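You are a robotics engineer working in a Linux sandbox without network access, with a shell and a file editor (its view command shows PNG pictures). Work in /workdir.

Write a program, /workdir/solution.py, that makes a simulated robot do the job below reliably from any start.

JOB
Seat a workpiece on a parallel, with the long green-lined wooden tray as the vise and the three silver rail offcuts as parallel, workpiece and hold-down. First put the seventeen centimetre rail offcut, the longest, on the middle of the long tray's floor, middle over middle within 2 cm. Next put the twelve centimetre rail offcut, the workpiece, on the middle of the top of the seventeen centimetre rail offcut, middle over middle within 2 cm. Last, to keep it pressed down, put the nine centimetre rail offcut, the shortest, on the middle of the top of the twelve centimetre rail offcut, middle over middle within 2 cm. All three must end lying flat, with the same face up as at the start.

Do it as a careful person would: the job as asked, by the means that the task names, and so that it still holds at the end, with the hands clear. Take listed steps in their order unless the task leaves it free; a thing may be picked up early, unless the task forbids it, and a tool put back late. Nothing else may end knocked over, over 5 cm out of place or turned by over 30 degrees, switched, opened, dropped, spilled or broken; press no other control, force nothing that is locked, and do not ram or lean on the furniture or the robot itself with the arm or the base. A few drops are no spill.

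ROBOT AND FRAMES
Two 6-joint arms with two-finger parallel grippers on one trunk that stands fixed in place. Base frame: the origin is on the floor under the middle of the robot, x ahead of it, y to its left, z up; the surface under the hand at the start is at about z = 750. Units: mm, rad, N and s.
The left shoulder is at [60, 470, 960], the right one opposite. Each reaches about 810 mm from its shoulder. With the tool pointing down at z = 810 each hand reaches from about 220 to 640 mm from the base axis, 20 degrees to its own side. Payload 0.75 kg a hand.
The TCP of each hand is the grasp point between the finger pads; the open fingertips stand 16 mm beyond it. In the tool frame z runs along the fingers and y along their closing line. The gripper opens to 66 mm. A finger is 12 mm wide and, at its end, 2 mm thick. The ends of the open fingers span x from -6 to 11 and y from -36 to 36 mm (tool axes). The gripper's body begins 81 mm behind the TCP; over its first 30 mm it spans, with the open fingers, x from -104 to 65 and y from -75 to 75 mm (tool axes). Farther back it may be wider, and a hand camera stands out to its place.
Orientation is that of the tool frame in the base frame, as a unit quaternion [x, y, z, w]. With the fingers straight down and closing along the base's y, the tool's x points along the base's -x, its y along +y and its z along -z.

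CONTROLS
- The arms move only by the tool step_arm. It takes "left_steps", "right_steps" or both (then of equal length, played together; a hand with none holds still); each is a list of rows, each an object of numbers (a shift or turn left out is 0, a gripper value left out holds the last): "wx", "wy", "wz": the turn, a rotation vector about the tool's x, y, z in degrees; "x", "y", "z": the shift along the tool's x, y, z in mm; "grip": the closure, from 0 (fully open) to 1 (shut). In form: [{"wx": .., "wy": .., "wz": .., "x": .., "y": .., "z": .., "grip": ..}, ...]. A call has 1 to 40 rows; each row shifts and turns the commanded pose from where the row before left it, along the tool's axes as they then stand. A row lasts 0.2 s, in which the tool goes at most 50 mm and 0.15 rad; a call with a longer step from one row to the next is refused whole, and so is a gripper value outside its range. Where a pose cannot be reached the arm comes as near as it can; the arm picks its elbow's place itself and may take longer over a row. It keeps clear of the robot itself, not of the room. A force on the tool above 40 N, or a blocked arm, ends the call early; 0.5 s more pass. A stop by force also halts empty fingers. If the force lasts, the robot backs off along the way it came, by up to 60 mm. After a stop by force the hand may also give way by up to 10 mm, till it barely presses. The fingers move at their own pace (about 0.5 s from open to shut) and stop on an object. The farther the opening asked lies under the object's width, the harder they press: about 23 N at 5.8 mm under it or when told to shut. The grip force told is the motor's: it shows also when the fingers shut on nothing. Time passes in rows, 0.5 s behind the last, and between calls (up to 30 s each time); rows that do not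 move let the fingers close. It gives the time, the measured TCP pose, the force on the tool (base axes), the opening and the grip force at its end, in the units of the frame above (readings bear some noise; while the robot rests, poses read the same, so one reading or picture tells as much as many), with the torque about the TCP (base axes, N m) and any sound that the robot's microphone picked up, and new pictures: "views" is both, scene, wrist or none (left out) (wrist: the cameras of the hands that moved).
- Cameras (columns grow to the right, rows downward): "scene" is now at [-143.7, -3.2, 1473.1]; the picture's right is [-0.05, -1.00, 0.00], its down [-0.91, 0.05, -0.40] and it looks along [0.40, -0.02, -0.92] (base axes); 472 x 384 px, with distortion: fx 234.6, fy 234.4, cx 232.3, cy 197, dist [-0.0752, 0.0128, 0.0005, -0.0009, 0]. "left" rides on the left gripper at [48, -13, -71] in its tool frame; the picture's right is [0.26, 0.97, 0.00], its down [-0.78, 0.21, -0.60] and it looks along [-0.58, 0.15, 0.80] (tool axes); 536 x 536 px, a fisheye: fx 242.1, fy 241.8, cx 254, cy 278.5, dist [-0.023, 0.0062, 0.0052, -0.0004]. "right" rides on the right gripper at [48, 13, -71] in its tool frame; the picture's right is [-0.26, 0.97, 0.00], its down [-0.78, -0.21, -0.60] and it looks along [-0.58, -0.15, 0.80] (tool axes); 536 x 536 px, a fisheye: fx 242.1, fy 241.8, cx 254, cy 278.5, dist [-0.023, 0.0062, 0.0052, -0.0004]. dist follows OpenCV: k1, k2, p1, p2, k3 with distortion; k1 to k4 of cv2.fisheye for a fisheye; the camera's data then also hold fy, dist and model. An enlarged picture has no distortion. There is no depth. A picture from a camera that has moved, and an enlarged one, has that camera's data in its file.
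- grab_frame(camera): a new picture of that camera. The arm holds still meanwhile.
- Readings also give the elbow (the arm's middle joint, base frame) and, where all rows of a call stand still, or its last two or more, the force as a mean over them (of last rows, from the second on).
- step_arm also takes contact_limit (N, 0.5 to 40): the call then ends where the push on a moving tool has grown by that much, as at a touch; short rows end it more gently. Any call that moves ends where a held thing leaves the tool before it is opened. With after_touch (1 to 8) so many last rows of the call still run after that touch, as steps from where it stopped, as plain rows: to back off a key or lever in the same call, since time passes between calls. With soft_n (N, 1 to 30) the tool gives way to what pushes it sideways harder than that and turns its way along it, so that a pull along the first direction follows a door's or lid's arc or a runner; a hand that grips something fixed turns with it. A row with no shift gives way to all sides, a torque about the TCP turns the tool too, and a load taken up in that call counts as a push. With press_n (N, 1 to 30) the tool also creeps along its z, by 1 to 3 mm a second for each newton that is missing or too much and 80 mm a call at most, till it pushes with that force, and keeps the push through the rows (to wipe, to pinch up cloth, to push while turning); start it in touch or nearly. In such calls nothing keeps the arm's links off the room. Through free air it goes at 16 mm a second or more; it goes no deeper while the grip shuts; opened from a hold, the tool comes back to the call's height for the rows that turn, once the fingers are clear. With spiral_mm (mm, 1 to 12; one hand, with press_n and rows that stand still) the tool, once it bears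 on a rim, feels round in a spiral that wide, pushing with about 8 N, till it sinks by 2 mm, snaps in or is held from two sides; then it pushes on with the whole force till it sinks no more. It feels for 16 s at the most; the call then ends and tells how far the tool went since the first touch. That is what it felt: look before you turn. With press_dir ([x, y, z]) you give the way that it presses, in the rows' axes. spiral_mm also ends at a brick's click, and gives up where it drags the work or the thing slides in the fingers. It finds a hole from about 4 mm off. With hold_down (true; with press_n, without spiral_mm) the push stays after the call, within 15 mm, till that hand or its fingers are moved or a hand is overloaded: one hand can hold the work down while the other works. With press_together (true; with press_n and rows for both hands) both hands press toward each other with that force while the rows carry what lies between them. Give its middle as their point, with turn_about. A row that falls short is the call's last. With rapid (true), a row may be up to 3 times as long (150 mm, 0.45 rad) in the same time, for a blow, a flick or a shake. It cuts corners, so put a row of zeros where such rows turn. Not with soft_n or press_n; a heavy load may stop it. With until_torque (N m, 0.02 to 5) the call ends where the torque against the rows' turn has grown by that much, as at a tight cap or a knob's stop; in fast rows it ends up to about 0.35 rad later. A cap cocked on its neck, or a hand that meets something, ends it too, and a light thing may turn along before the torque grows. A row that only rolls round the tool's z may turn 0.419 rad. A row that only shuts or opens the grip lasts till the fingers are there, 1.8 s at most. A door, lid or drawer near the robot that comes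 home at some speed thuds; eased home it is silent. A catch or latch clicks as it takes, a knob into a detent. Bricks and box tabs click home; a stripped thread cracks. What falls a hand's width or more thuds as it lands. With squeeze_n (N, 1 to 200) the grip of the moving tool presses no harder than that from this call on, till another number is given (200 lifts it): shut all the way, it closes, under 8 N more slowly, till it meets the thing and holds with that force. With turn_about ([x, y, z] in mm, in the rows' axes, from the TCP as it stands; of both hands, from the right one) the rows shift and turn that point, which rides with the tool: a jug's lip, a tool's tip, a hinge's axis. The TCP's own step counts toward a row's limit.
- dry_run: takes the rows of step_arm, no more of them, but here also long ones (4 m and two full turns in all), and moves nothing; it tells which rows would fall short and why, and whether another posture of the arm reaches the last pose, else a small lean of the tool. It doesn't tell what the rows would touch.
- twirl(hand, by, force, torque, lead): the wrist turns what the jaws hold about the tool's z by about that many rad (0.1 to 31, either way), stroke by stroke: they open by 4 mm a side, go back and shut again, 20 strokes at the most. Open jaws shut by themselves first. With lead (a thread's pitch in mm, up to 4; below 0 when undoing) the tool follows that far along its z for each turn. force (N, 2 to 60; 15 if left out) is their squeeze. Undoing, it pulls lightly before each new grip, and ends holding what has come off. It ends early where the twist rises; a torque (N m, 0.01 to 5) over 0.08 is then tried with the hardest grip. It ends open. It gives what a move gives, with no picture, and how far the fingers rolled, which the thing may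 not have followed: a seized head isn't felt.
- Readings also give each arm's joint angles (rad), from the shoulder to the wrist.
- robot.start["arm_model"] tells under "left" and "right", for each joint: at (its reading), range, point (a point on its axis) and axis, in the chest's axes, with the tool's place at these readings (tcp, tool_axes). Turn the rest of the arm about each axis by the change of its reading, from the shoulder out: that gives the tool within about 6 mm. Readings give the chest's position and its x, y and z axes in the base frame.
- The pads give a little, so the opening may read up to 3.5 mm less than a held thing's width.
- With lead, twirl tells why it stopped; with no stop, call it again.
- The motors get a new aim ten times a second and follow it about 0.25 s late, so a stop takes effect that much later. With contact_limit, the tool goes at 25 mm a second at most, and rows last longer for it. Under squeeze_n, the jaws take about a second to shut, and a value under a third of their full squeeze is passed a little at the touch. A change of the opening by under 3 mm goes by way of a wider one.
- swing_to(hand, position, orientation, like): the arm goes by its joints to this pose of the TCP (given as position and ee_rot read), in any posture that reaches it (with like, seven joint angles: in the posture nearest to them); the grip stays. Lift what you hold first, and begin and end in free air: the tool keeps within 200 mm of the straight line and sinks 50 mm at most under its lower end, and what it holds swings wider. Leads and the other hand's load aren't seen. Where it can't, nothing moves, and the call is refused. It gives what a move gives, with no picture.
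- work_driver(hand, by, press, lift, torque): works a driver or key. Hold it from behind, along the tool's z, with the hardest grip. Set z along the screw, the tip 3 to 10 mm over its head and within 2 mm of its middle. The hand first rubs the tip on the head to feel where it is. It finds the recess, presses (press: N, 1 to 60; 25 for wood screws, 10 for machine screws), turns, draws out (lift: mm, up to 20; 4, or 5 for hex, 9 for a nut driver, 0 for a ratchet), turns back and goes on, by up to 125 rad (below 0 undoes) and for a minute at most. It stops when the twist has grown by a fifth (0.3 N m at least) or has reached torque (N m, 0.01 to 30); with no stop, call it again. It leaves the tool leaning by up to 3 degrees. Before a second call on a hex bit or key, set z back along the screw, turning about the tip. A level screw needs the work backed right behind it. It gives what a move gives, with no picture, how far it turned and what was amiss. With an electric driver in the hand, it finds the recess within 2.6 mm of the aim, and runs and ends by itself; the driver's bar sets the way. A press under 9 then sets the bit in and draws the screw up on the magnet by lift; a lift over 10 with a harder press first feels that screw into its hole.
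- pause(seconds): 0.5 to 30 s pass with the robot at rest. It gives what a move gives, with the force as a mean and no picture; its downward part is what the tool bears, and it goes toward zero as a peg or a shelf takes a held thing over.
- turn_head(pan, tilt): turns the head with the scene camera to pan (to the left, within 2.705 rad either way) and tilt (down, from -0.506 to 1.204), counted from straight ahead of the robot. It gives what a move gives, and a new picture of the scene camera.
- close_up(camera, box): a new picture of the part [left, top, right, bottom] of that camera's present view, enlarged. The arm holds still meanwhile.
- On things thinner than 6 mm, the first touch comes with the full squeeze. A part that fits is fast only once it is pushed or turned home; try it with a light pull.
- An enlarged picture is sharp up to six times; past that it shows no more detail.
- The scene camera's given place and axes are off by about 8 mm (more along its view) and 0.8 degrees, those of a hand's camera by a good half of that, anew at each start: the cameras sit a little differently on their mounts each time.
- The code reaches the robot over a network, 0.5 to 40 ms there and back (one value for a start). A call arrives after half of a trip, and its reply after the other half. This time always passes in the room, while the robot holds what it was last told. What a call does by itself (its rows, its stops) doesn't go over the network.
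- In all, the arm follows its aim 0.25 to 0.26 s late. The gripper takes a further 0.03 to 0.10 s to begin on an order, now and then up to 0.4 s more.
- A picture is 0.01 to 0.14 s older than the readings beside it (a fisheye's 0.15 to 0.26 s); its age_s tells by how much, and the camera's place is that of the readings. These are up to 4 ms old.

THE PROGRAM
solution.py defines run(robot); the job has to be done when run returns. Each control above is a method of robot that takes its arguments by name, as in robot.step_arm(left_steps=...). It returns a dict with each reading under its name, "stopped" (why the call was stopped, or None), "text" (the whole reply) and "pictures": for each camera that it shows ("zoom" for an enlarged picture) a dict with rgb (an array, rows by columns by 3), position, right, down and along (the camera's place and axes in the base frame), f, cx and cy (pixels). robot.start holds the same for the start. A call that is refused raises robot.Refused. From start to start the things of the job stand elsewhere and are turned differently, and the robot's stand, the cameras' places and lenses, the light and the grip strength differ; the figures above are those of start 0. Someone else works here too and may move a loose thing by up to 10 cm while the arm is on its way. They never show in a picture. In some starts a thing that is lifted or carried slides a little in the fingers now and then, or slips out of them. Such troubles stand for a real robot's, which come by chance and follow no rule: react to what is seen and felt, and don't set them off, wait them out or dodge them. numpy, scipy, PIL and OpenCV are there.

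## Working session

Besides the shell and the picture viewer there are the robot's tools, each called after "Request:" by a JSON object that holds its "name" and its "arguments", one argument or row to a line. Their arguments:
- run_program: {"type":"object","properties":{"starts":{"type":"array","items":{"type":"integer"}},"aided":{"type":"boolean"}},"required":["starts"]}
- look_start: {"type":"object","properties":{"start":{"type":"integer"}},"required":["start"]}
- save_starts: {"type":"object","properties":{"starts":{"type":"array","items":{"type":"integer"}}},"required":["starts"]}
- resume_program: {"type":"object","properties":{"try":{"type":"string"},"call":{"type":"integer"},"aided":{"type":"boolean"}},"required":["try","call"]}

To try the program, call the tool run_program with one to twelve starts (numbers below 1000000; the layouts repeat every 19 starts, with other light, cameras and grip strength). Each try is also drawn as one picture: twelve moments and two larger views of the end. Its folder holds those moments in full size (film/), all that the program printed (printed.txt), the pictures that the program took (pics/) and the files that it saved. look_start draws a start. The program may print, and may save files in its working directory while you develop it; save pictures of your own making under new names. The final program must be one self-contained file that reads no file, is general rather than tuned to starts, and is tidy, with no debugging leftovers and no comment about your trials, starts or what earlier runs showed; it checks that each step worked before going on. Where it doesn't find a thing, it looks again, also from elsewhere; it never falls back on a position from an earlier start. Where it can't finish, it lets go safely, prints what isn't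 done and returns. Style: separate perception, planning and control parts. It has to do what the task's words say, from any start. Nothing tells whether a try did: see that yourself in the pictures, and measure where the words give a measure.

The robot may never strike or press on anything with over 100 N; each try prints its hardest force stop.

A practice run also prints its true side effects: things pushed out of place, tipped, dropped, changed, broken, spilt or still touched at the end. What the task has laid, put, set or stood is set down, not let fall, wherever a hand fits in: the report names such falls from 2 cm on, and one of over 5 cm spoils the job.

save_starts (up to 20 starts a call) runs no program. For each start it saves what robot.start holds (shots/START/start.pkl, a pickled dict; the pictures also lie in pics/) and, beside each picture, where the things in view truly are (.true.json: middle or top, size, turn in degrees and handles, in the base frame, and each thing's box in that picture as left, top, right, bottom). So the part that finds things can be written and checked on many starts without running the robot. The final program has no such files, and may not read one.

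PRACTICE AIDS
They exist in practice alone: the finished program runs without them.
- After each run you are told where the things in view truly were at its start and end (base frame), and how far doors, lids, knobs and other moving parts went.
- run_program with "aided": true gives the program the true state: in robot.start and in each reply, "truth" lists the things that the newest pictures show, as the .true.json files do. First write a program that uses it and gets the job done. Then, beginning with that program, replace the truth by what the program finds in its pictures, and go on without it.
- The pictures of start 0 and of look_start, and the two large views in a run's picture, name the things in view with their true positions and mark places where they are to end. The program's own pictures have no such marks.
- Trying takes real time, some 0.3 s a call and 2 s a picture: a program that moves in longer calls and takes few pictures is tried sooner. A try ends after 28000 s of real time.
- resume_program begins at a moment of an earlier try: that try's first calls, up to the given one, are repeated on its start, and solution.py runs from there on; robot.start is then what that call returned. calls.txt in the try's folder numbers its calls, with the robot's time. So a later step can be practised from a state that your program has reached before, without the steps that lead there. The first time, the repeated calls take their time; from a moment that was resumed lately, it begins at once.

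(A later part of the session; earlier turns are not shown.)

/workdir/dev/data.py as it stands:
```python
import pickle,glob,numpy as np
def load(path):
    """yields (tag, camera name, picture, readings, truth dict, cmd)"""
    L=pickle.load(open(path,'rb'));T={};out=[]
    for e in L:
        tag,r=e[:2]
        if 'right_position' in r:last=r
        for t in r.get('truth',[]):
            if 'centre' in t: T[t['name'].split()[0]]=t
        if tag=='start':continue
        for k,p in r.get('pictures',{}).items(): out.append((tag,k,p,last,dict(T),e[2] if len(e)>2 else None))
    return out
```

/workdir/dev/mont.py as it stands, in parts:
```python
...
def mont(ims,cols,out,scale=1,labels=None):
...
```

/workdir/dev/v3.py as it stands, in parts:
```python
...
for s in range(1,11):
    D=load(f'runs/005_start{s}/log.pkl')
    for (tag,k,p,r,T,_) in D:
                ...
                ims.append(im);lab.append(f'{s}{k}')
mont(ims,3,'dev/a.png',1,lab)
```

```bash
cd /workdir; cat > dev/p0_head.py <<'E'
"""Seat a workpiece on a parallel: stack three rail offcuts in the middle of the long tray.

The head camera finds the tray and the rails roughly. The hand cameras then fit models of
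them to the edges in their pictures and guide each grasp and each set-down.

Lengths are mm and angles rad. A pose is a 4x4 matrix. A rail's frame lies in its middle and
the tray's in the middle of its floor, each with x along its length and z up.
"""
from dataclasses import dataclass, field
from itertools import product

import cv2
import numpy as np
from scipy.ndimage import gaussian_filter1d, maximum_filter1d
from scipy.optimize import least_squares
from scipy.spatial.transform import Rotation

LENGTHS = (170, 120, 90)            # the rails, from the bottom of the stack up
SIDE = 25.0                         # a rail's width and height
HALF = SIDE / 2
SLOT = 3.6                          # half the width of the slot in each face of a rail
TABLE_Z = 750.0
FLOOR_Z = 755.0                     # the tray's floor
FLOOR_HALF = (117.0, 57.0)
TRAY_HALF = (125.0, 65.0)
RIM = 11.0                          # the rim's height over the floor
JAW_MAX = 66.0
DEG = np.pi / 180
FLIP = np.diag([-1.0, -1.0, 1.0, 1.0])   # a rail or the tray, end for end


class Trouble(Exception):
    """A step did not work; the text tells what was seen or felt."""


# ----------------------------------------------------------------------------- geometry

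def make_pose(position=(0, 0, 0), turn=(0, 0, 0)):
    """The pose of a position and a rotation vector."""
    pose = np.eye(4)
    pose[:3, :3] = cv2.Rodrigues(np.array(turn, float))[0]
    pose[:3, 3] = position
    return pose


def level_pose(position, heading):
    return make_pose(position, (0, 0, heading))


def inverse(pose):
    result = np.eye(4)
    result[:3, :3] = pose[:3, :3].T
    result[:3, 3] = -pose[:3, :3].T @ pose[:3, 3]
    return result


def carry(pose, points):
    """Points given in the frame of the pose, in the outer frame."""
    return np.asarray(points, float) @ pose[:3, :3].T + pose[:3, 3]


def raised(pose, height):
    return make_pose((0, 0, height)) @ pose


def heading_of(pose):
    return np.arctan2(pose[1, 0], pose[0, 0])


def tilt_of(pose):
    return np.arccos(np.clip(pose[2, 2], -1, 1))


def levelled(pose):
    return level_pose(pose[:3, 3], heading_of(pose))


def aligned(pose, other):
    """The pose or its end-for-end twin, whichever points more like the other pose."""
    return pose if pose[:3, 0] @ other[:3, 0] >= 0 else pose @ FLIP


def turn_between(start, goal):
    """The rotation vector, in the outer frame, that turns start into goal."""
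    return Rotation.from_matrix(goal[:3, :3] @ start[:3, :3].T).as_rotvec()


def distance(one, other):
    """The horizontal distance of two poses."""
    return float(np.hypot(*(one[:2, 3] - other[:2, 3])))


def straight_path(start, goal, step, turn_step):
    """Evenly spaced poses after start, up to and with goal."""
    shift, turn = goal[:3, 3] - start[:3, 3], turn_between(start, goal)
    count = max(1, int(np.ceil(max(np.linalg.norm(shift) / step,
                                   np.linalg.norm(turn) / turn_step))))
    path = []
    for part in np.arange(1, count + 1) / count:
        pose = make_pose(turn=turn * part) @ start
        pose[:3, 3] = start[:3, 3] + shift * part
        path.append(pose)
    return path


def grid(*axes):
    """All combinations of the values, one in each row."""
    return np.array(list(product(*axes)), float)

E
cat > dev/p1_perc.py <<'E'

# --------------------------------------------------------------------------- perception

# Outline of a fingertip as the hand camera sees it: tool x, distance behind the pad, tool z.
FINGER_OUTLINE = np.array([(-8.0, 0, -8.0), (-2.3, 0, 16.0), (7.3, 0, 16.0),
                           (7.3, 2.0, 16.0), (13.0, 12.0, -8.0)])
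FISHEYE_RADIUS = 255                # px; a hand camera's picture is dark beyond
FAINTEST_EDGE = 0.05                # step in log brightness that still counts as an edge


def sample(image, pixels):
    """The image's values at these pixels, which may come in any shape."""
    flat = pixels.reshape(-1, 2).astype(np.float32)
    padded = np.resize(flat, (-(-len(flat) // 1024), 1024, 2))
    values = cv2.remap(image, padded, None, cv2.INTER_LINEAR, borderMode=cv2.BORDER_REPLICATE)
    return values.ravel()[:len(flat)].reshape(pixels.shape[:-1])


class View:
    """A picture with its lens and its camera's pose."""

    def __init__(self, picture):
        axes = np.column_stack([picture["right"], picture["down"], picture["along"]])
        self.pose = make_pose(picture["position"], Rotation.from_matrix(axes).as_rotvec())
        self.focal = np.array([picture["f"], picture.get("fy", picture["f"])])
        self.centre = np.array([picture["cx"], picture["cy"]])
        self.fisheye = picture.get("model") == "fisheye"
        self.dist = np.array(picture.get("dist", np.zeros(5)), float)
        colours = cv2.GaussianBlur(np.asarray(picture["rgb"], np.float32), (0, 0), 0.9)
        self.red, self.green, self.blue = cv2.split(np.log(colours + 12))
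        self.light = np.log(colours.mean(axis=2) + 12)
        self.clear = np.zeros_like(self.light)      # 1 where nothing hides the table
        self.clear[2:-2, 2:-2] = 1
        if self.fisheye:
            rows, columns = np.indices(self.light.shape)
            outside = np.hypot(columns - self.centre[0], rows - self.centre[1]) > FISHEYE_RADIUS
            self.clear[outside] = 0

    def project(self, points):
        """The pixels of points in the base frame."""
        local = (np.asarray(points, float) - self.pose[:3, 3]) @ self.pose[:3, :3]
        if self.fisheye:
            radius = np.hypot(local[..., 0], local[..., 1]) + 1e-9
            angle = np.arctan2(radius, local[..., 2])
            flat = local[..., :2] * (angle * self._stretch(angle) / radius)[..., None]
        else:
            flat = local[..., :2] / np.maximum(local[..., 2:], 1.0)
            square = (flat ** 2).sum(axis=-1, keepdims=True)
            flat = flat * (1 + self.dist[0] * square + self.dist[1] * square ** 2)
        return flat * self.focal + self.centre

    def _stretch(self, angle):
        return np.polyval([*self.dist[3::-1], 1], np.minimum(angle, 1.3) ** 2)

    def sees(self, pixels):
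        return sample(self.clear, pixels) > 0.99

    def hide(self, corners):
        """Marks the convex body with these corners as standing in the way of the view."""
        share = np.linspace(0, 1, 8)[:, None, None, None]
        pixels = self.project(share * corners[:, None] + (1 - share) * corners[None])
        hull = cv2.convexHull(pixels.reshape(-1, 2).astype(np.int32))
        cv2.fillConvexPoly(self.clear, hull, 0)
        cv2.polylines(self.clear, [hull], True, 0, 5)

    def plan_pixels(self, frame, xs, ys):
        """The pixels of a grid in the frame's xy plane, with x down the rows."""
        x, y = np.meshgrid(xs, ys, indexing="ij")
        return self.project(carry(frame, np.stack([x, y, np.zeros_like(x)], axis=-1)))


@dataclass
class Edges:
    """Points on a thing's straight edges, in its own frame."""
    points: np.ndarray
    along: np.ndarray
    rising: np.ndarray              # across the edge, toward its side of higher values
    group: np.ndarray

    @staticmethod
    def of(lines, spacing):
        """Samples lines given as (start, end, rising, group)."""
        rows = []
        for start, end, rising, group in lines:
            start, end = np.array(start, float), np.array(end, float)
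            length = np.linalg.norm(end - start)
            count = max(4, int(length / spacing))
            rows += [(start + (end - start) * (i + 0.5) / count, (end - start) / length,
                      rising, group) for i in range(count)]
        return Edges(*map(np.array, zip(*rows)))

    def in_view(self, view, pose):
        """Each point's pixel, its edge's normal in the picture, and pixels per mm across it."""
        pixels = view.project(carry(pose, self.points))
        tangent = view.project(carry(pose, self.points + self.along)) - pixels
        normal = tangent[:, ::-1] * (1, -1) / np.linalg.norm(tangent, axis=1, keepdims=True)
        scale = ((view.project(carry(pose, self.points + self.rising)) - pixels) * normal).sum(1)
        return pixels, normal * np.sign(scale)[:, None], np.abs(scale)


@dataclass
class Fit:
    pose: np.ndarray
    support: dict                   # per group of edges, the share of points borne out
    shown: dict                     # per group of edges, the share of points in view


def rail_edges(length):
    """The borders of the two bright bands on top of a rail."""
    end = length / 2
    lines = []
    for side in (-1, 1):
        for y, rising, group in ((HALF, -1, "side"), (SLOT, 1, "slot")):
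            lines.append(((2 - end, side * y, HALF), (end - 2, side * y, HALF),
                          (0, side * rising, 0), group))
        for x, group in ((-end, "back"), (end, "front")):
            lines.append(((x, side * (SLOT + 1), HALF), (x, side * (HALF - 1), HALF),
                          (-np.sign(x), 0, 0), group))
    return Edges.of(lines, 4.0)


def tray_edges(eye):
    """The border of the green as seen from eye (tray frame): a wall's foot, or the rim's top."""
    lines = []
    for axis, side in product((0, 1), (-1, 1)):
        outward, along = np.eye(3)[axis] * side, np.eye(3)[1 - axis]
        middle = outward * FLOOR_HALF[axis]
        if eye @ outward > FLOOR_HALF[axis]:
            middle[2] = RIM - 1
        reach = along * (FLOOR_HALF[1 - axis] - 8)
        lines.append((middle - reach, middle + reach, -outward, ("end", "side")[axis]))
    return Edges.of(lines, 3.0)


def finger_outline(width, side):
    x, behind, z = FINGER_OUTLINE.T
    return np.column_stack([x, side * (width / 2 + behind), z])


def finger_edges(width):
    lines = []
    for side in (-1, 1):
        heel, far, near, outer, back = finger_outline(width, side)
        lines += [(heel, far, (-1, 0, 0), side), (far, near, (0, -side, 0), side),
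                  (outer, back, (1, 0, 0), side)]
    return Edges.of(lines, 1.2)


def hide_fingers(view, tool, width):
    for side in (-1, 1):
        heel, far, near, outer, back = finger_outline(width, side)
        roots = [far + 3 * (heel - far), outer + 3 * (back - outer) + (8, 0, 0)]
        view.hide(carry(tool, [far, near, outer, *roots]))


def hide_rail(view, rail, length):
    view.hide(carry(rail, grid((-length / 2, length / 2), (-HALF, HALF), (-HALF, HALF))))


def nearest_edges(image, pixels, normal, reach):
    """How far along its normal (px) each pixel's edge lies, and how strong it is there."""
    steps = np.arange(-reach.max() - 1.5, reach.max() + 1.6, 0.5)
    line = pixels[:, None] + normal[:, None] * steps[:, None]
    beside = (normal[:, ::-1] * (1.2, -1.2))[:, None]
    profile = sum(sample(image, line + k * beside) for k in (-1, 0, 1)) / 3
    rise, steps = profile[:, 4:] - profile[:, :-4], steps[2:-2]
    weight = np.clip(1 - 0.5 * (steps / reach[:, None]) ** 2, 0, 1)
    weight[np.abs(steps) > reach[:, None]] = 0
    peak = (rise[:, 1:-1] >= rise[:, :-2]) & (rise[:, 1:-1] > rise[:, 2:])
    merit = (np.sqrt(np.maximum(rise, 0)) * weight)[:, 1:-1] * peak
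    rows, best = np.arange(len(pixels)), merit.argmax(axis=1)
    before, at, after = (rise[rows, best + k] for k in range(3))
    fraction = np.clip(0.5 * (after - before) / np.maximum(2 * at - before - after, 1e-6), -1, 1)
    return steps[best + 1] + 0.5 * fraction, np.where(merit[rows, best] > 0, at, 0)


def fit_edges(view, image, edges, guess, spread, reaches):
    """Moves a model from its guessed pose onto the edges of the image.

    spread tells how far the guess may be off along and about the model's own axes, reaches
    how far (mm) from the model edges are sought in each round.
    """
    spread, state, pose = np.array(spread, float), np.zeros(6), guess

    def pose_at(values):
        return guess @ make_pose(*np.split(values * spread, 2))

    def misfit(values):
        off = ((view.project(carry(pose_at(values), edges.points[used])) - aim) * across).sum(1)
        return np.concatenate([off * np.sqrt(weight), values * 1.5])

    for reach in reaches:
        pixels, normal, scale = edges.in_view(view, pose)
        span = np.clip(reach * scale, 2.0, 30.0)
        offset, strength = nearest_edges(image, pixels, normal, span)
        used = view.sees(pixels) & (strength > FAINTEST_EDGE)
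        if used.sum() < 12:
            break
        aim, across = (pixels + normal * offset[:, None])[used], normal[used]
        weight = np.ones(used.sum())
        for _ in range(3):
            state = least_squares(misfit, state, method="lm", max_nfev=30).x
            off = misfit(state)[:-6] / np.sqrt(weight)
            weight = 1 / (1 + (off / (0.3 * span[used])) ** 2) ** 2
        pose = pose_at(state)
    pixels, normal, scale = edges.in_view(view, pose)
    offset, strength = nearest_edges(image, pixels, normal, np.clip(1.5 * scale, 2.5, 30.0))
    shown = view.sees(pixels)
    good = shown & (strength > FAINTEST_EDGE) & (np.abs(offset) < np.maximum(1.2, 0.8 * scale))
    groups = {name: edges.group == name for name in set(edges.group.tolist())}
    return Fit(pose, {name: good[of].sum() / max(shown[of].sum(), 1) for name, of in groups.items()},
               {name: shown[of].mean() for name, of in groups.items()})


def best_match(view, edges, poses):
    """Of many poses, the one that puts the model's edges on the clearest steps in brightness."""
    smooth = cv2.GaussianBlur(view.light, (0, 0), 1.5)
    sizes = {name: (edges.group == name).sum() for name in set(edges.group.tolist())}
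    weight = np.array([sizes[name] ** -0.5 for name in edges.group.tolist()])
    normal = edges.in_view(view, poses[len(poses) // 2])[1]
    pixels = view.project(np.einsum("kij,nj->kni", poses[:, :3, :3], edges.points)
                          + poses[:, None, :3, 3])
    rise = sample(smooth, pixels + 2 * normal) - sample(smooth, pixels - 2 * normal)
    return poses[((np.tanh(rise / 0.2) * view.sees(pixels)) @ weight).argmax()]


def see_fingers(view, tool, width):
    """The tool's pose that puts the fingertips where the picture shows them, or None."""
    edges = finger_edges(width)
    shifts = grid(np.arange(-12, 12.1), np.arange(-10, 10.1), np.arange(-8, 8.1, 2))
    guess = best_match(view, edges, np.array([tool @ make_pose(shift) for shift in shifts]))
    fit = fit_edges(view, view.light, edges, guess, (4, 4, 4, *[0.3 * DEG] * 3), (2, 1.5, 1))
    return fit.pose if min(fit.support.values()) > 0.6 else None


def guess_tray(view, middle, reach):
    """The level pose for which most green-to-wood borders around middle vote."""
    step = 2.0
    ticks = np.arange(-reach, reach + step, step)
    pixels = view.plan_pixels(make_pose((*middle, FLOOR_Z)), ticks, ticks)
    greenness = np.minimum(view.green - view.red, view.green - view.blue)
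    green = cv2.GaussianBlur((sample(greenness, pixels) > 0.17).astype(np.float32), (0, 0), 1.5)
    wood = (sample(view.red - view.blue, pixels) > 0.2) & view.sees(pixels)
    slope = np.stack(np.gradient(green), axis=-1)
    border = (np.abs(green - 0.5) < 0.2) & (cv2.dilate(wood.astype(np.uint8), np.ones((5, 5))) > 0)
    points = ticks[np.argwhere(border)]
    inward = slope[border] / (np.linalg.norm(slope[border], axis=1, keepdims=True) + 1e-9)
    best, best_votes = None, 60
    for heading in np.arange(0, np.pi, 1.5 * DEG):
        axes = level_pose((0, 0, 0), heading)[:2, :2]
        local, facing = points @ axes, inward @ axes
        place, votes, among = np.zeros(2), 0, np.ones(len(points), bool)
        for axis in (1, 0):
            voters = among & (np.abs(facing[:, axis]) > 0.96)
            asked = local[voters, axis] + np.sign(facing[voters, axis]) * FLOOR_HALF[axis]
            tally = np.histogram(asked, np.append(ticks, ticks[-1] + step) - step / 2)[0]
            tally = gaussian_filter1d(tally.astype(float), 2.5) * 2.5 * np.sqrt(2 * np.pi)
            place[axis], votes = ticks[tally.argmax()], votes + tally.max()
            among = np.abs(local[:, axis] - place[axis]) < FLOOR_HALF[axis]
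        if votes > best_votes:
            best, best_votes = level_pose((*(middle + axes @ place), FLOOR_Z), heading), votes
    return best


def fit_tray(view, guess, slack, reaches):
    """The tray's pose near the guess, or None. slack: how far height and tilt may be off."""
    edges = tray_edges(carry(inverse(guess), view.pose[:3, 3]))
    fit = fit_edges(view, view.green - view.red, edges, guess,
                    (30, 30, slack[0], slack[1], slack[1], 10 * DEG), reaches)
    support, shown = fit.support, fit.shown
    enough = support["side"] > 0.6 and shown["side"] > 0.2 and support["end"] * shown["end"] > 0.06
    return fit.pose if enough else None


def find_tray(view, middle, reach, slack):
    guess = guess_tray(view, np.array(middle, float), reach)
    return None if guess is None else fit_tray(view, guess, slack, (15, 10, 6, 3, 2))


def stripe_evidence(plan):
    """Per cell of a plan (1 mm cells), how much the row around it looks like a rail's top."""
    rise = np.tanh(gaussian_filter1d(plan, 1.0, axis=1, order=1) / 0.05)
    up, down = maximum_filter1d(rise, 3, axis=1), maximum_filter1d(-rise, 3, axis=1)
    outer = np.minimum(np.roll(up, 12, axis=1), np.roll(down, -12, axis=1))
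    slot = np.minimum(np.roll(down, 3, axis=1), np.roll(up, -3, axis=1))
    return 0.55 * outer + 0.45 * slot


def stripe_candidates(view, middle, z, reach, most):
    """Level poses, in the plane at height z, of places that look like part of a rail's top."""
    ticks = np.arange(-reach, reach + 1.0)
    pixels = view.plan_pixels(make_pose((*middle, z)), ticks, ticks)
    colour = np.ptp([view.red, view.green, view.blue], axis=0)
    grey = cv2.blur((view.sees(pixels) & (sample(colour, pixels) < 0.4)).astype(np.float32), (15, 15))
    plan, size = np.dstack([sample(view.light, pixels), grey]), int(2.83 * reach) | 1
    found = []
    for heading in np.arange(0, np.pi, 4 * DEG):
        axes = level_pose((0, 0, 0), heading)[:2, :2]
        back = np.column_stack([axes[::-1, ::-1], reach - axes[::-1].sum(axis=1) * (size // 2)])
        turned = cv2.warpAffine(plan, back, (size, size), flags=cv2.INTER_LINEAR | cv2.WARP_INVERSE_MAP)
        merit = stripe_evidence(cv2.blur(turned[..., 0], (1, 9))) * (turned[..., 1] > 0.8)
        merit = cv2.blur(merit, (1, 70))
        for cell in np.argwhere((merit > 0.5) & (merit == cv2.dilate(merit, np.ones((41, 9))))):
            place = middle + axes @ (cell - size // 2)
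            found.append((merit[tuple(cell)], level_pose((*place, z), heading)))
    kept = []
    for _, pose in sorted(found, key=lambda entry: -entry[0]):
        offsets = (np.abs(carry(inverse(other), pose[:3, 3])) for other in kept)
        if len(kept) < most and not any(x < 45 and y < 6 for x, y, _ in offsets):
            kept.append(pose)
    return kept


def slide_to_ends(view, stripe, length, scales):
    """The pose of a rail of this length on a stripe; it may look smaller or larger by scales."""
    best, best_merit = None, -np.inf
    xs, ys = np.arange(-220, 221.0), np.arange(-18, 19.0)
    bands = (np.abs(ys) > SLOT + 1) & (np.abs(ys) < HALF - 1)
    for turn in np.arange(-4, 4.1, 1.0) * DEG:
        frame = stripe @ level_pose((0, 0, 0), turn)
        plan = sample(view.light, view.plan_pixels(frame, xs, ys))
        total = np.cumsum(stripe_evidence(cv2.blur(plan, (1, 3)))[:, len(ys) // 2])
        rise = np.tanh(gaussian_filter1d(plan[:, bands].mean(axis=1), 1.2, order=1) / 0.08)
        for span in sorted({round(length * scale) for scale in scales}):
            first = np.arange(len(xs) // 2 - span, len(xs) // 2)
            last = first + span
            beyond = total[first - 3] - total[first - 18] + total[last + 18] - total[last + 3]
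            merit = (2 * (total[last] - total[first]) / span - beyond / 30
                     + 0.5 * (rise[first] - rise[last]))
            if merit.max() > best_merit:
                best_merit, best = merit.max(), frame.copy()
                top = carry(frame, (xs[first[merit.argmax()]] + span / 2, 0, 0))
                eye = view.pose[:3, 3]
                best[:3, 3] = eye + (top - eye) * length / span - (0, 0, HALF)
    return best


def fit_rail(view, guess, length, slack, reaches=(4, 3, 2, 1.5)):
    """Fits a rail near the guess. slack: how far its height and its pitch may be off."""
    return fit_edges(view, view.light, rail_edges(length), guess,
                     (20, 20, slack[0], 0.1 * DEG, slack[1], 10 * DEG), reaches)


def rail_merit(fit, ends=2):
    """From 0 to 1, how well the picture bears out a rail and so many of its ends."""
    tips = sorted((fit.support[end] * (fit.shown[end] > 0.4) for end in ("back", "front")),
                  reverse=True)[:ends]
    if fit.shown["side"] < 0.25 or fit.support["side"] < 0.5 or min(tips) < 0.3:
        return 0.0
    return 0.45 * fit.support["side"] + 0.3 * fit.support["slot"] + 0.25 * np.mean(tips)


def find_rails(view, middle, reach, z, lengths, scales, slack):
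    """(merit, length, pose) of the rails that lie around middle with their top near z."""
    found = []
    for stripe in stripe_candidates(view, np.array(middle, float), z, reach, 8):
        for length in lengths:
            fit = fit_rail(view, slide_to_ends(view, stripe, length, scales), length, slack)
            found.append((rail_merit(fit), length, fit.pose))
    return sorted((entry for entry in found if entry[0] > 0.6), key=lambda entry: -entry[0])

E
cat > dev/t1.py <<'E'
import sys,time,pickle;sys.path.insert(0,'dev')
exec(open('dev/p0_head.py').read()+open('dev/p1_perc.py').read())
from data import *;from mont import mont
np.set_printoptions(precision=1,suppress=True,linewidth=200)
def tool_of(r,h): return make_pose(r[h+'_position'],Rotation.from_quat(r[h+'_ee_rot']).as_rotvec())
def draw(view,rgb,edges,pose,S=2,col=(0,0,255)):
    im=cv2.resize((255*(rgb[...,::-1]/255)**0.6).astype(np.uint8),None,fx=S,fy=S,interpolation=cv2.INTER_CUBIC)
    for uv in view.project(carry(pose,edges.points)): cv2.circle(im,tuple(np.round((uv+.5)*S-.5).astype(int).tolist()),1,col,-1)
    return im
E
cat > dev/t2.py <<'E'
exec(open('dev/t1.py').read())
ims=[]
items=[]
for s in range(1,11):
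    for (tag,k,p,r,T,_) in load(f'runs/005_start{s}/log.pkl'):
        if tag=='tray' and r[k+'_position'][2]>880: items.append((s,k,p,r))
for s in [0]+list(range(11,19)):
    r=pickle.load(open(f'shots/{s}/start.pkl','rb'))
    for k in('left','right'): items.append((s,k,r['pictures'][k],r))
V=[(View(p),tool_of(r,k),r[k+'_width']) for s,k,p,r in items]
poses=[]
for v,tool,w in V:
    shifts = grid(np.arange(-12, 12.1), np.arange(-10, 10.1), np.arange(-8, 8.1, 2))
    poses.append(best_match(v, finger_edges(w), np.array([tool @ make_pose(shift) for shift in shifts])))
def setp(x):
    FINGER_OUTLINE[:]=[(x[0],0,-8),(x[1],0,16),(x[2],0,16),(x[2],x[3],16),(x[4],x[5],-8)]
def edges_fixed(w):
    rows=[]
    for side in(-1,1):
        heel, far, near, outer, back = finger_outline(w, side)
        for a,b,ri,n in [(heel, far, (-1, 0, 0),20), (far, near, (0, -side, 0),8),(outer, back, (1, 0, 0),20)]:
            rows+=[(a+(b-a)*(i+1)/(n+1),(b-a)/np.linalg.norm(b-a),ri,side) for i in range(n)]
    return Edges(*map(np.array,zip(*rows)))
x=np.array([-8,-2.3,7.3,2,13,12.]);sh=np.array([(inverse(t)@p)[:3,3] for (v,t,w),p in zip(V,poses)])
for it,reach in enumerate((10,8,5,3,2)):
    obs=[]
    for (v,t,w),d in zip(V,sh):
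        px,n,sc=edges_fixed(w).in_view(v,t@make_pose(d));o,st=nearest_edges(v.light,px,n,np.full(len(px),reach*1.));obs.append((px+n*o[:,None],n,st>0.08))
    def res(z):
        setp(z[:6]);out=[];e=edges_fixed(66)
        for (v,t,w),d,(a,n,u) in zip(V,z[6:].reshape(-1,3),obs):
            P=e.points+np.outer(e.group,[0,(w-66)/2,0])
            out.append(((v.project(carry(t@make_pose(d),P))-a)*n).sum(1)*u)
        return np.concatenate(out+[z[6:]/2.5])
    z=least_squares(res,np.r_[x,sh.ravel()],loss='soft_l1',max_nfev=8).x;x=z[:6];sh=z[6:].reshape(-1,3);setp(x)
    print(x,sh.mean(0),sh.std(0),np.median(np.abs(res(z))))
print(sh.T)
for (v,t,w),d,(s,k,p,r) in list(zip(V,sh,items))[:24:4]: ims.append(draw(v,p['rgb'],finger_edges(w),t@make_pose(d))[340:680,220:800])
mont(ims,3,'dev/a.png')
E
time python3 dev/t2.py
```

```text
[-6.1 -1.9  7.3  3.1 12.8 11.5] [0.7 0.2 1.7] [3.2 2.5 4. ] 0.36079950028288843
[-5.6 -1.3  7.9  3.  13.3 11.8] [0.1 0.2 1.7] [3.2 2.5 4. ] 0.34144896042384376
[-5.6 -1.3  8.   2.9 13.3 11.8] [0.1 0.2 1.7] [3.2 2.5 4. ] 0.337719811440791
[-5.6 -1.3  8.   2.9 13.3 11.9] [0.1 0.2 1.7] [3.2 2.5 4. ] 0.3365253534898671
[-5.6 -1.3  8.   2.8 13.3 11.8] [0.1 0.2 1.7] [3.2 2.5 4. ] 0.33194370914058857
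[[ 0.9 -2.9  2.4 -3.9 -3.4 -1.   4.7  0.7 -2.5 -0.9  4.7 -0.4 -4.3  0.4 -0.9  0.8  1.5 -0.2  5.5  3.3  1.4 -1.4 -7.3 -2.4  0.8  8.9  0.7 -1.9  3.2  2.  -2.4 -3.   2.7  5.   0.2 -1.  -0.5 -4.3]
 [ 1.7  0.8  0.2 -1.9  4.5 -1.3  1.6 -2.2 -2.5  1.3 -2.5  2.  -1.8 -0.8  1.9 -0.2  6.3  1.8 -0.7 -1.1  3.7  0.1 -2.1  0.7  0.   4.2 -4.9  2.6  1.3  0.3  0.1 -2.3 -0.5  4.  -1.4 -2.5 -4.7  1.8]
 [-3.5  4.3 -0.4 -0.2  7.7  2.   5.5 -0.5 -0.2  2.7 -3.2  1.7  4.2  4.4 -3.7  1.   7.4  8.6 -6.1 -2.   0.8  5.4  8.6  0.   3.1 -7.8 -0.8  2.3 -2.6  6.8  6.3  3.5 -3.7 -0.5  1.6  4.5  1.3  5.7]]
real	0m17.120s
user	0m21.603s
sys	0m0.868s
```

View /workdir/dev/a.png

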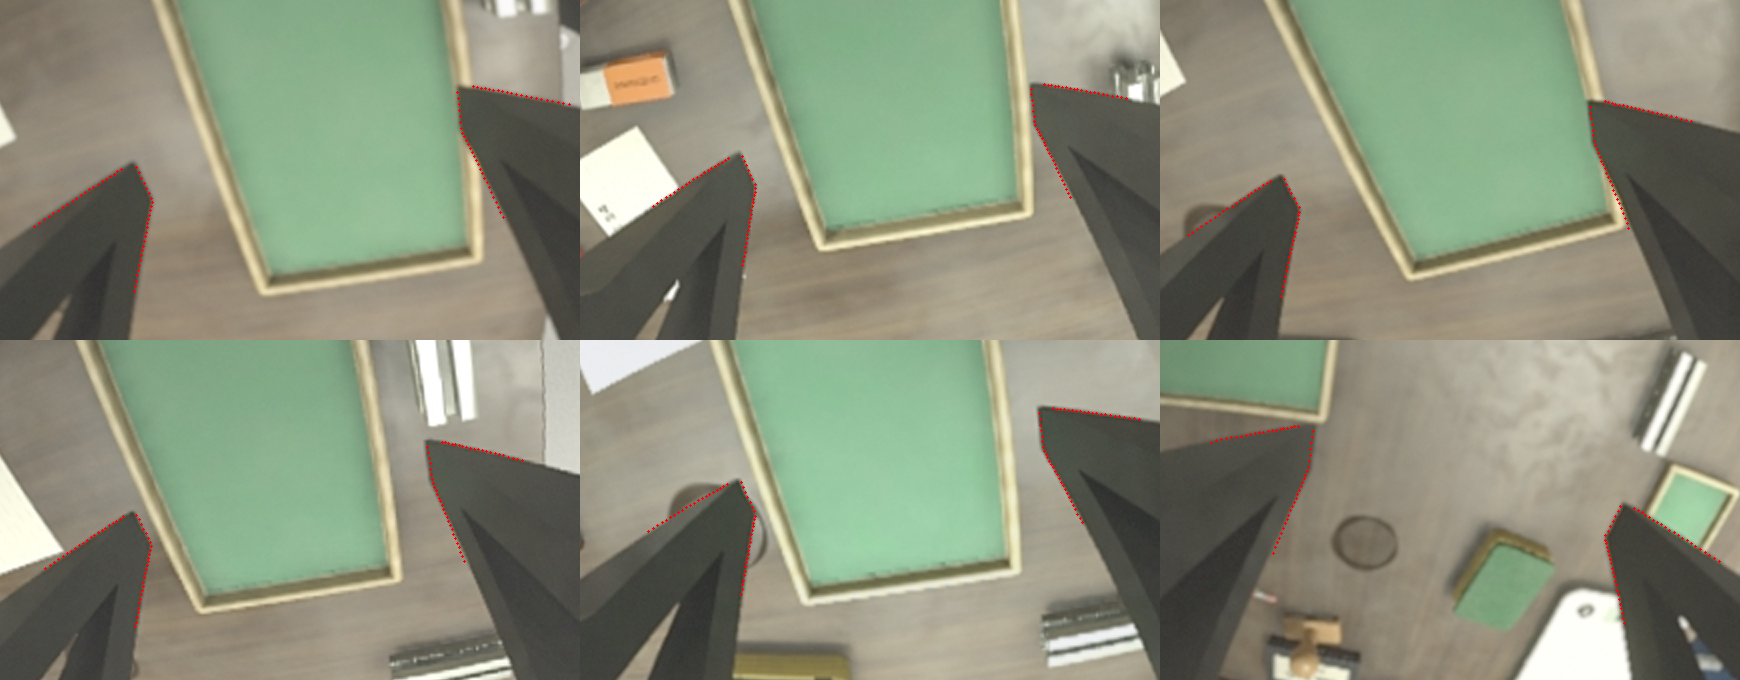

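```bash
cd /workdir; ls; ls dev runs; cat dev/p0_head.py
```

```text
dev
pics
runs
shots
solution.py
start0
dev:
__pycache__
a.png
b.png
cam.py
data.py
lay.py
m0.png
m1.png
m2.png
m3.png
mont.py
p0_head.py
p1_perc.py
t1.py
t2.py
v1.py
v2.py
v3.py
v4.py

runs:
002_start0
003_start0
004_start0
005_start1
005_start10
005_start2
005_start3
005_start4
005_start5
005_start6
005_start7
005_start8
005_start9
006_start4
"""Seat a workpiece on a parallel: stack three rail offcuts in the middle of the long tray.

The head camera finds the tray and the rails roughly. The hand cameras then fit models of
them to the edges in their pictures and guide each grasp and each set-down.

Lengths are mm and angles rad. A pose is a 4x4 matrix. A rail's frame lies in its middle and
the tray's in the middle of its floor, each with x along its length and z up.
"""
from dataclasses import dataclass, field
from itertools import product

import cv2
import numpy as np
from scipy.ndimage import gaussian_filter1d, maximum_filter1d
from scipy.optimize import least_squares
from scipy.spatial.transform import Rotation

LENGTHS = (170, 120, 90)            # the rails, from the bottom of the stack up
SIDE = 25.0                         # a rail's width and height
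HALF = SIDE / 2
SLOT = 3.6                          # half the width of the slot in each face of a rail
TABLE_Z = 750.0
FLOOR_Z = 755.0                     # the tray's floor
FLOOR_HALF = (117.0, 57.0)
TRAY_HALF = (125.0, 65.0)
RIM = 11.0                          # the rim's height over the floor
JAW_MAX = 66.0
DEG = np.pi / 180
FLIP = np.diag([-1.0, -1.0, 1.0, 1.0])   # a rail or the tray, end for end


class Trouble(Exception):
    """A step did not work; the text tells what was seen or felt."""


# ----------------------------------------------------------------------------- geometry

def make_pose(position=(0, 0, 0), turn=(0, 0, 0)):
    """The pose of a position and a rotation vector."""
    pose = np.eye(4)
    pose[:3, :3] = cv2.Rodrigues(np.array(turn, float))[0]
    pose[:3, 3] = position
    return pose


def level_pose(position, heading):
    return make_pose(position, (0, 0, heading))


def inverse(pose):
    result = np.eye(4)
    result[:3, :3] = pose[:3, :3].T
    result[:3, 3] = -pose[:3, :3].T @ pose[:3, 3]
    return result


def carry(pose, points):
    """Points given in the frame of the pose, in the outer frame."""
    return np.asarray(points, float) @ pose[:3, :3].T + pose[:3, 3]


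def raised(pose, height):
    return make_pose((0, 0, height)) @ pose


def heading_of(pose):
    return np.arctan2(pose[1, 0], pose[0, 0])


def tilt_of(pose):
    return np.arccos(np.clip(pose[2, 2], -1, 1))


def levelled(pose):
    return level_pose(pose[:3, 3], heading_of(pose))


def aligned(pose, other):
    """The pose or its end-for-end twin, whichever points more like the other pose."""
    return pose if pose[:3, 0] @ other[:3, 0] >= 0 else pose @ FLIP


def turn_between(start, goal):
    """The rotation vector, in the outer frame, that turns start into goal."""
    return Rotation.from_matrix(goal[:3, :3] @ start[:3, :3].T).as_rotvec()


def distance(one, other):
    """The horizontal distance of two poses."""
    return float(np.hypot(*(one[:2, 3] - other[:2, 3])))


def straight_path(start, goal, step, turn_step):
    """Evenly spaced poses after start, up to and with goal."""
    shift, turn = goal[:3, 3] - start[:3, 3], turn_between(start, goal)
    count = max(1, int(np.ceil(max(np.linalg.norm(shift) / step,
                                   np.linalg.norm(turn) / turn_step))))
    path = []
    for part in np.arange(1, count + 1) / count:
        pose = make_pose(turn=turn * part) @ start
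        pose[:3, 3] = start[:3, 3] + shift * part
        path.append(pose)
    return path


def grid(*axes):
    """All combinations of the values, one in each row."""
    return np.array(list(product(*axes)), float)
```

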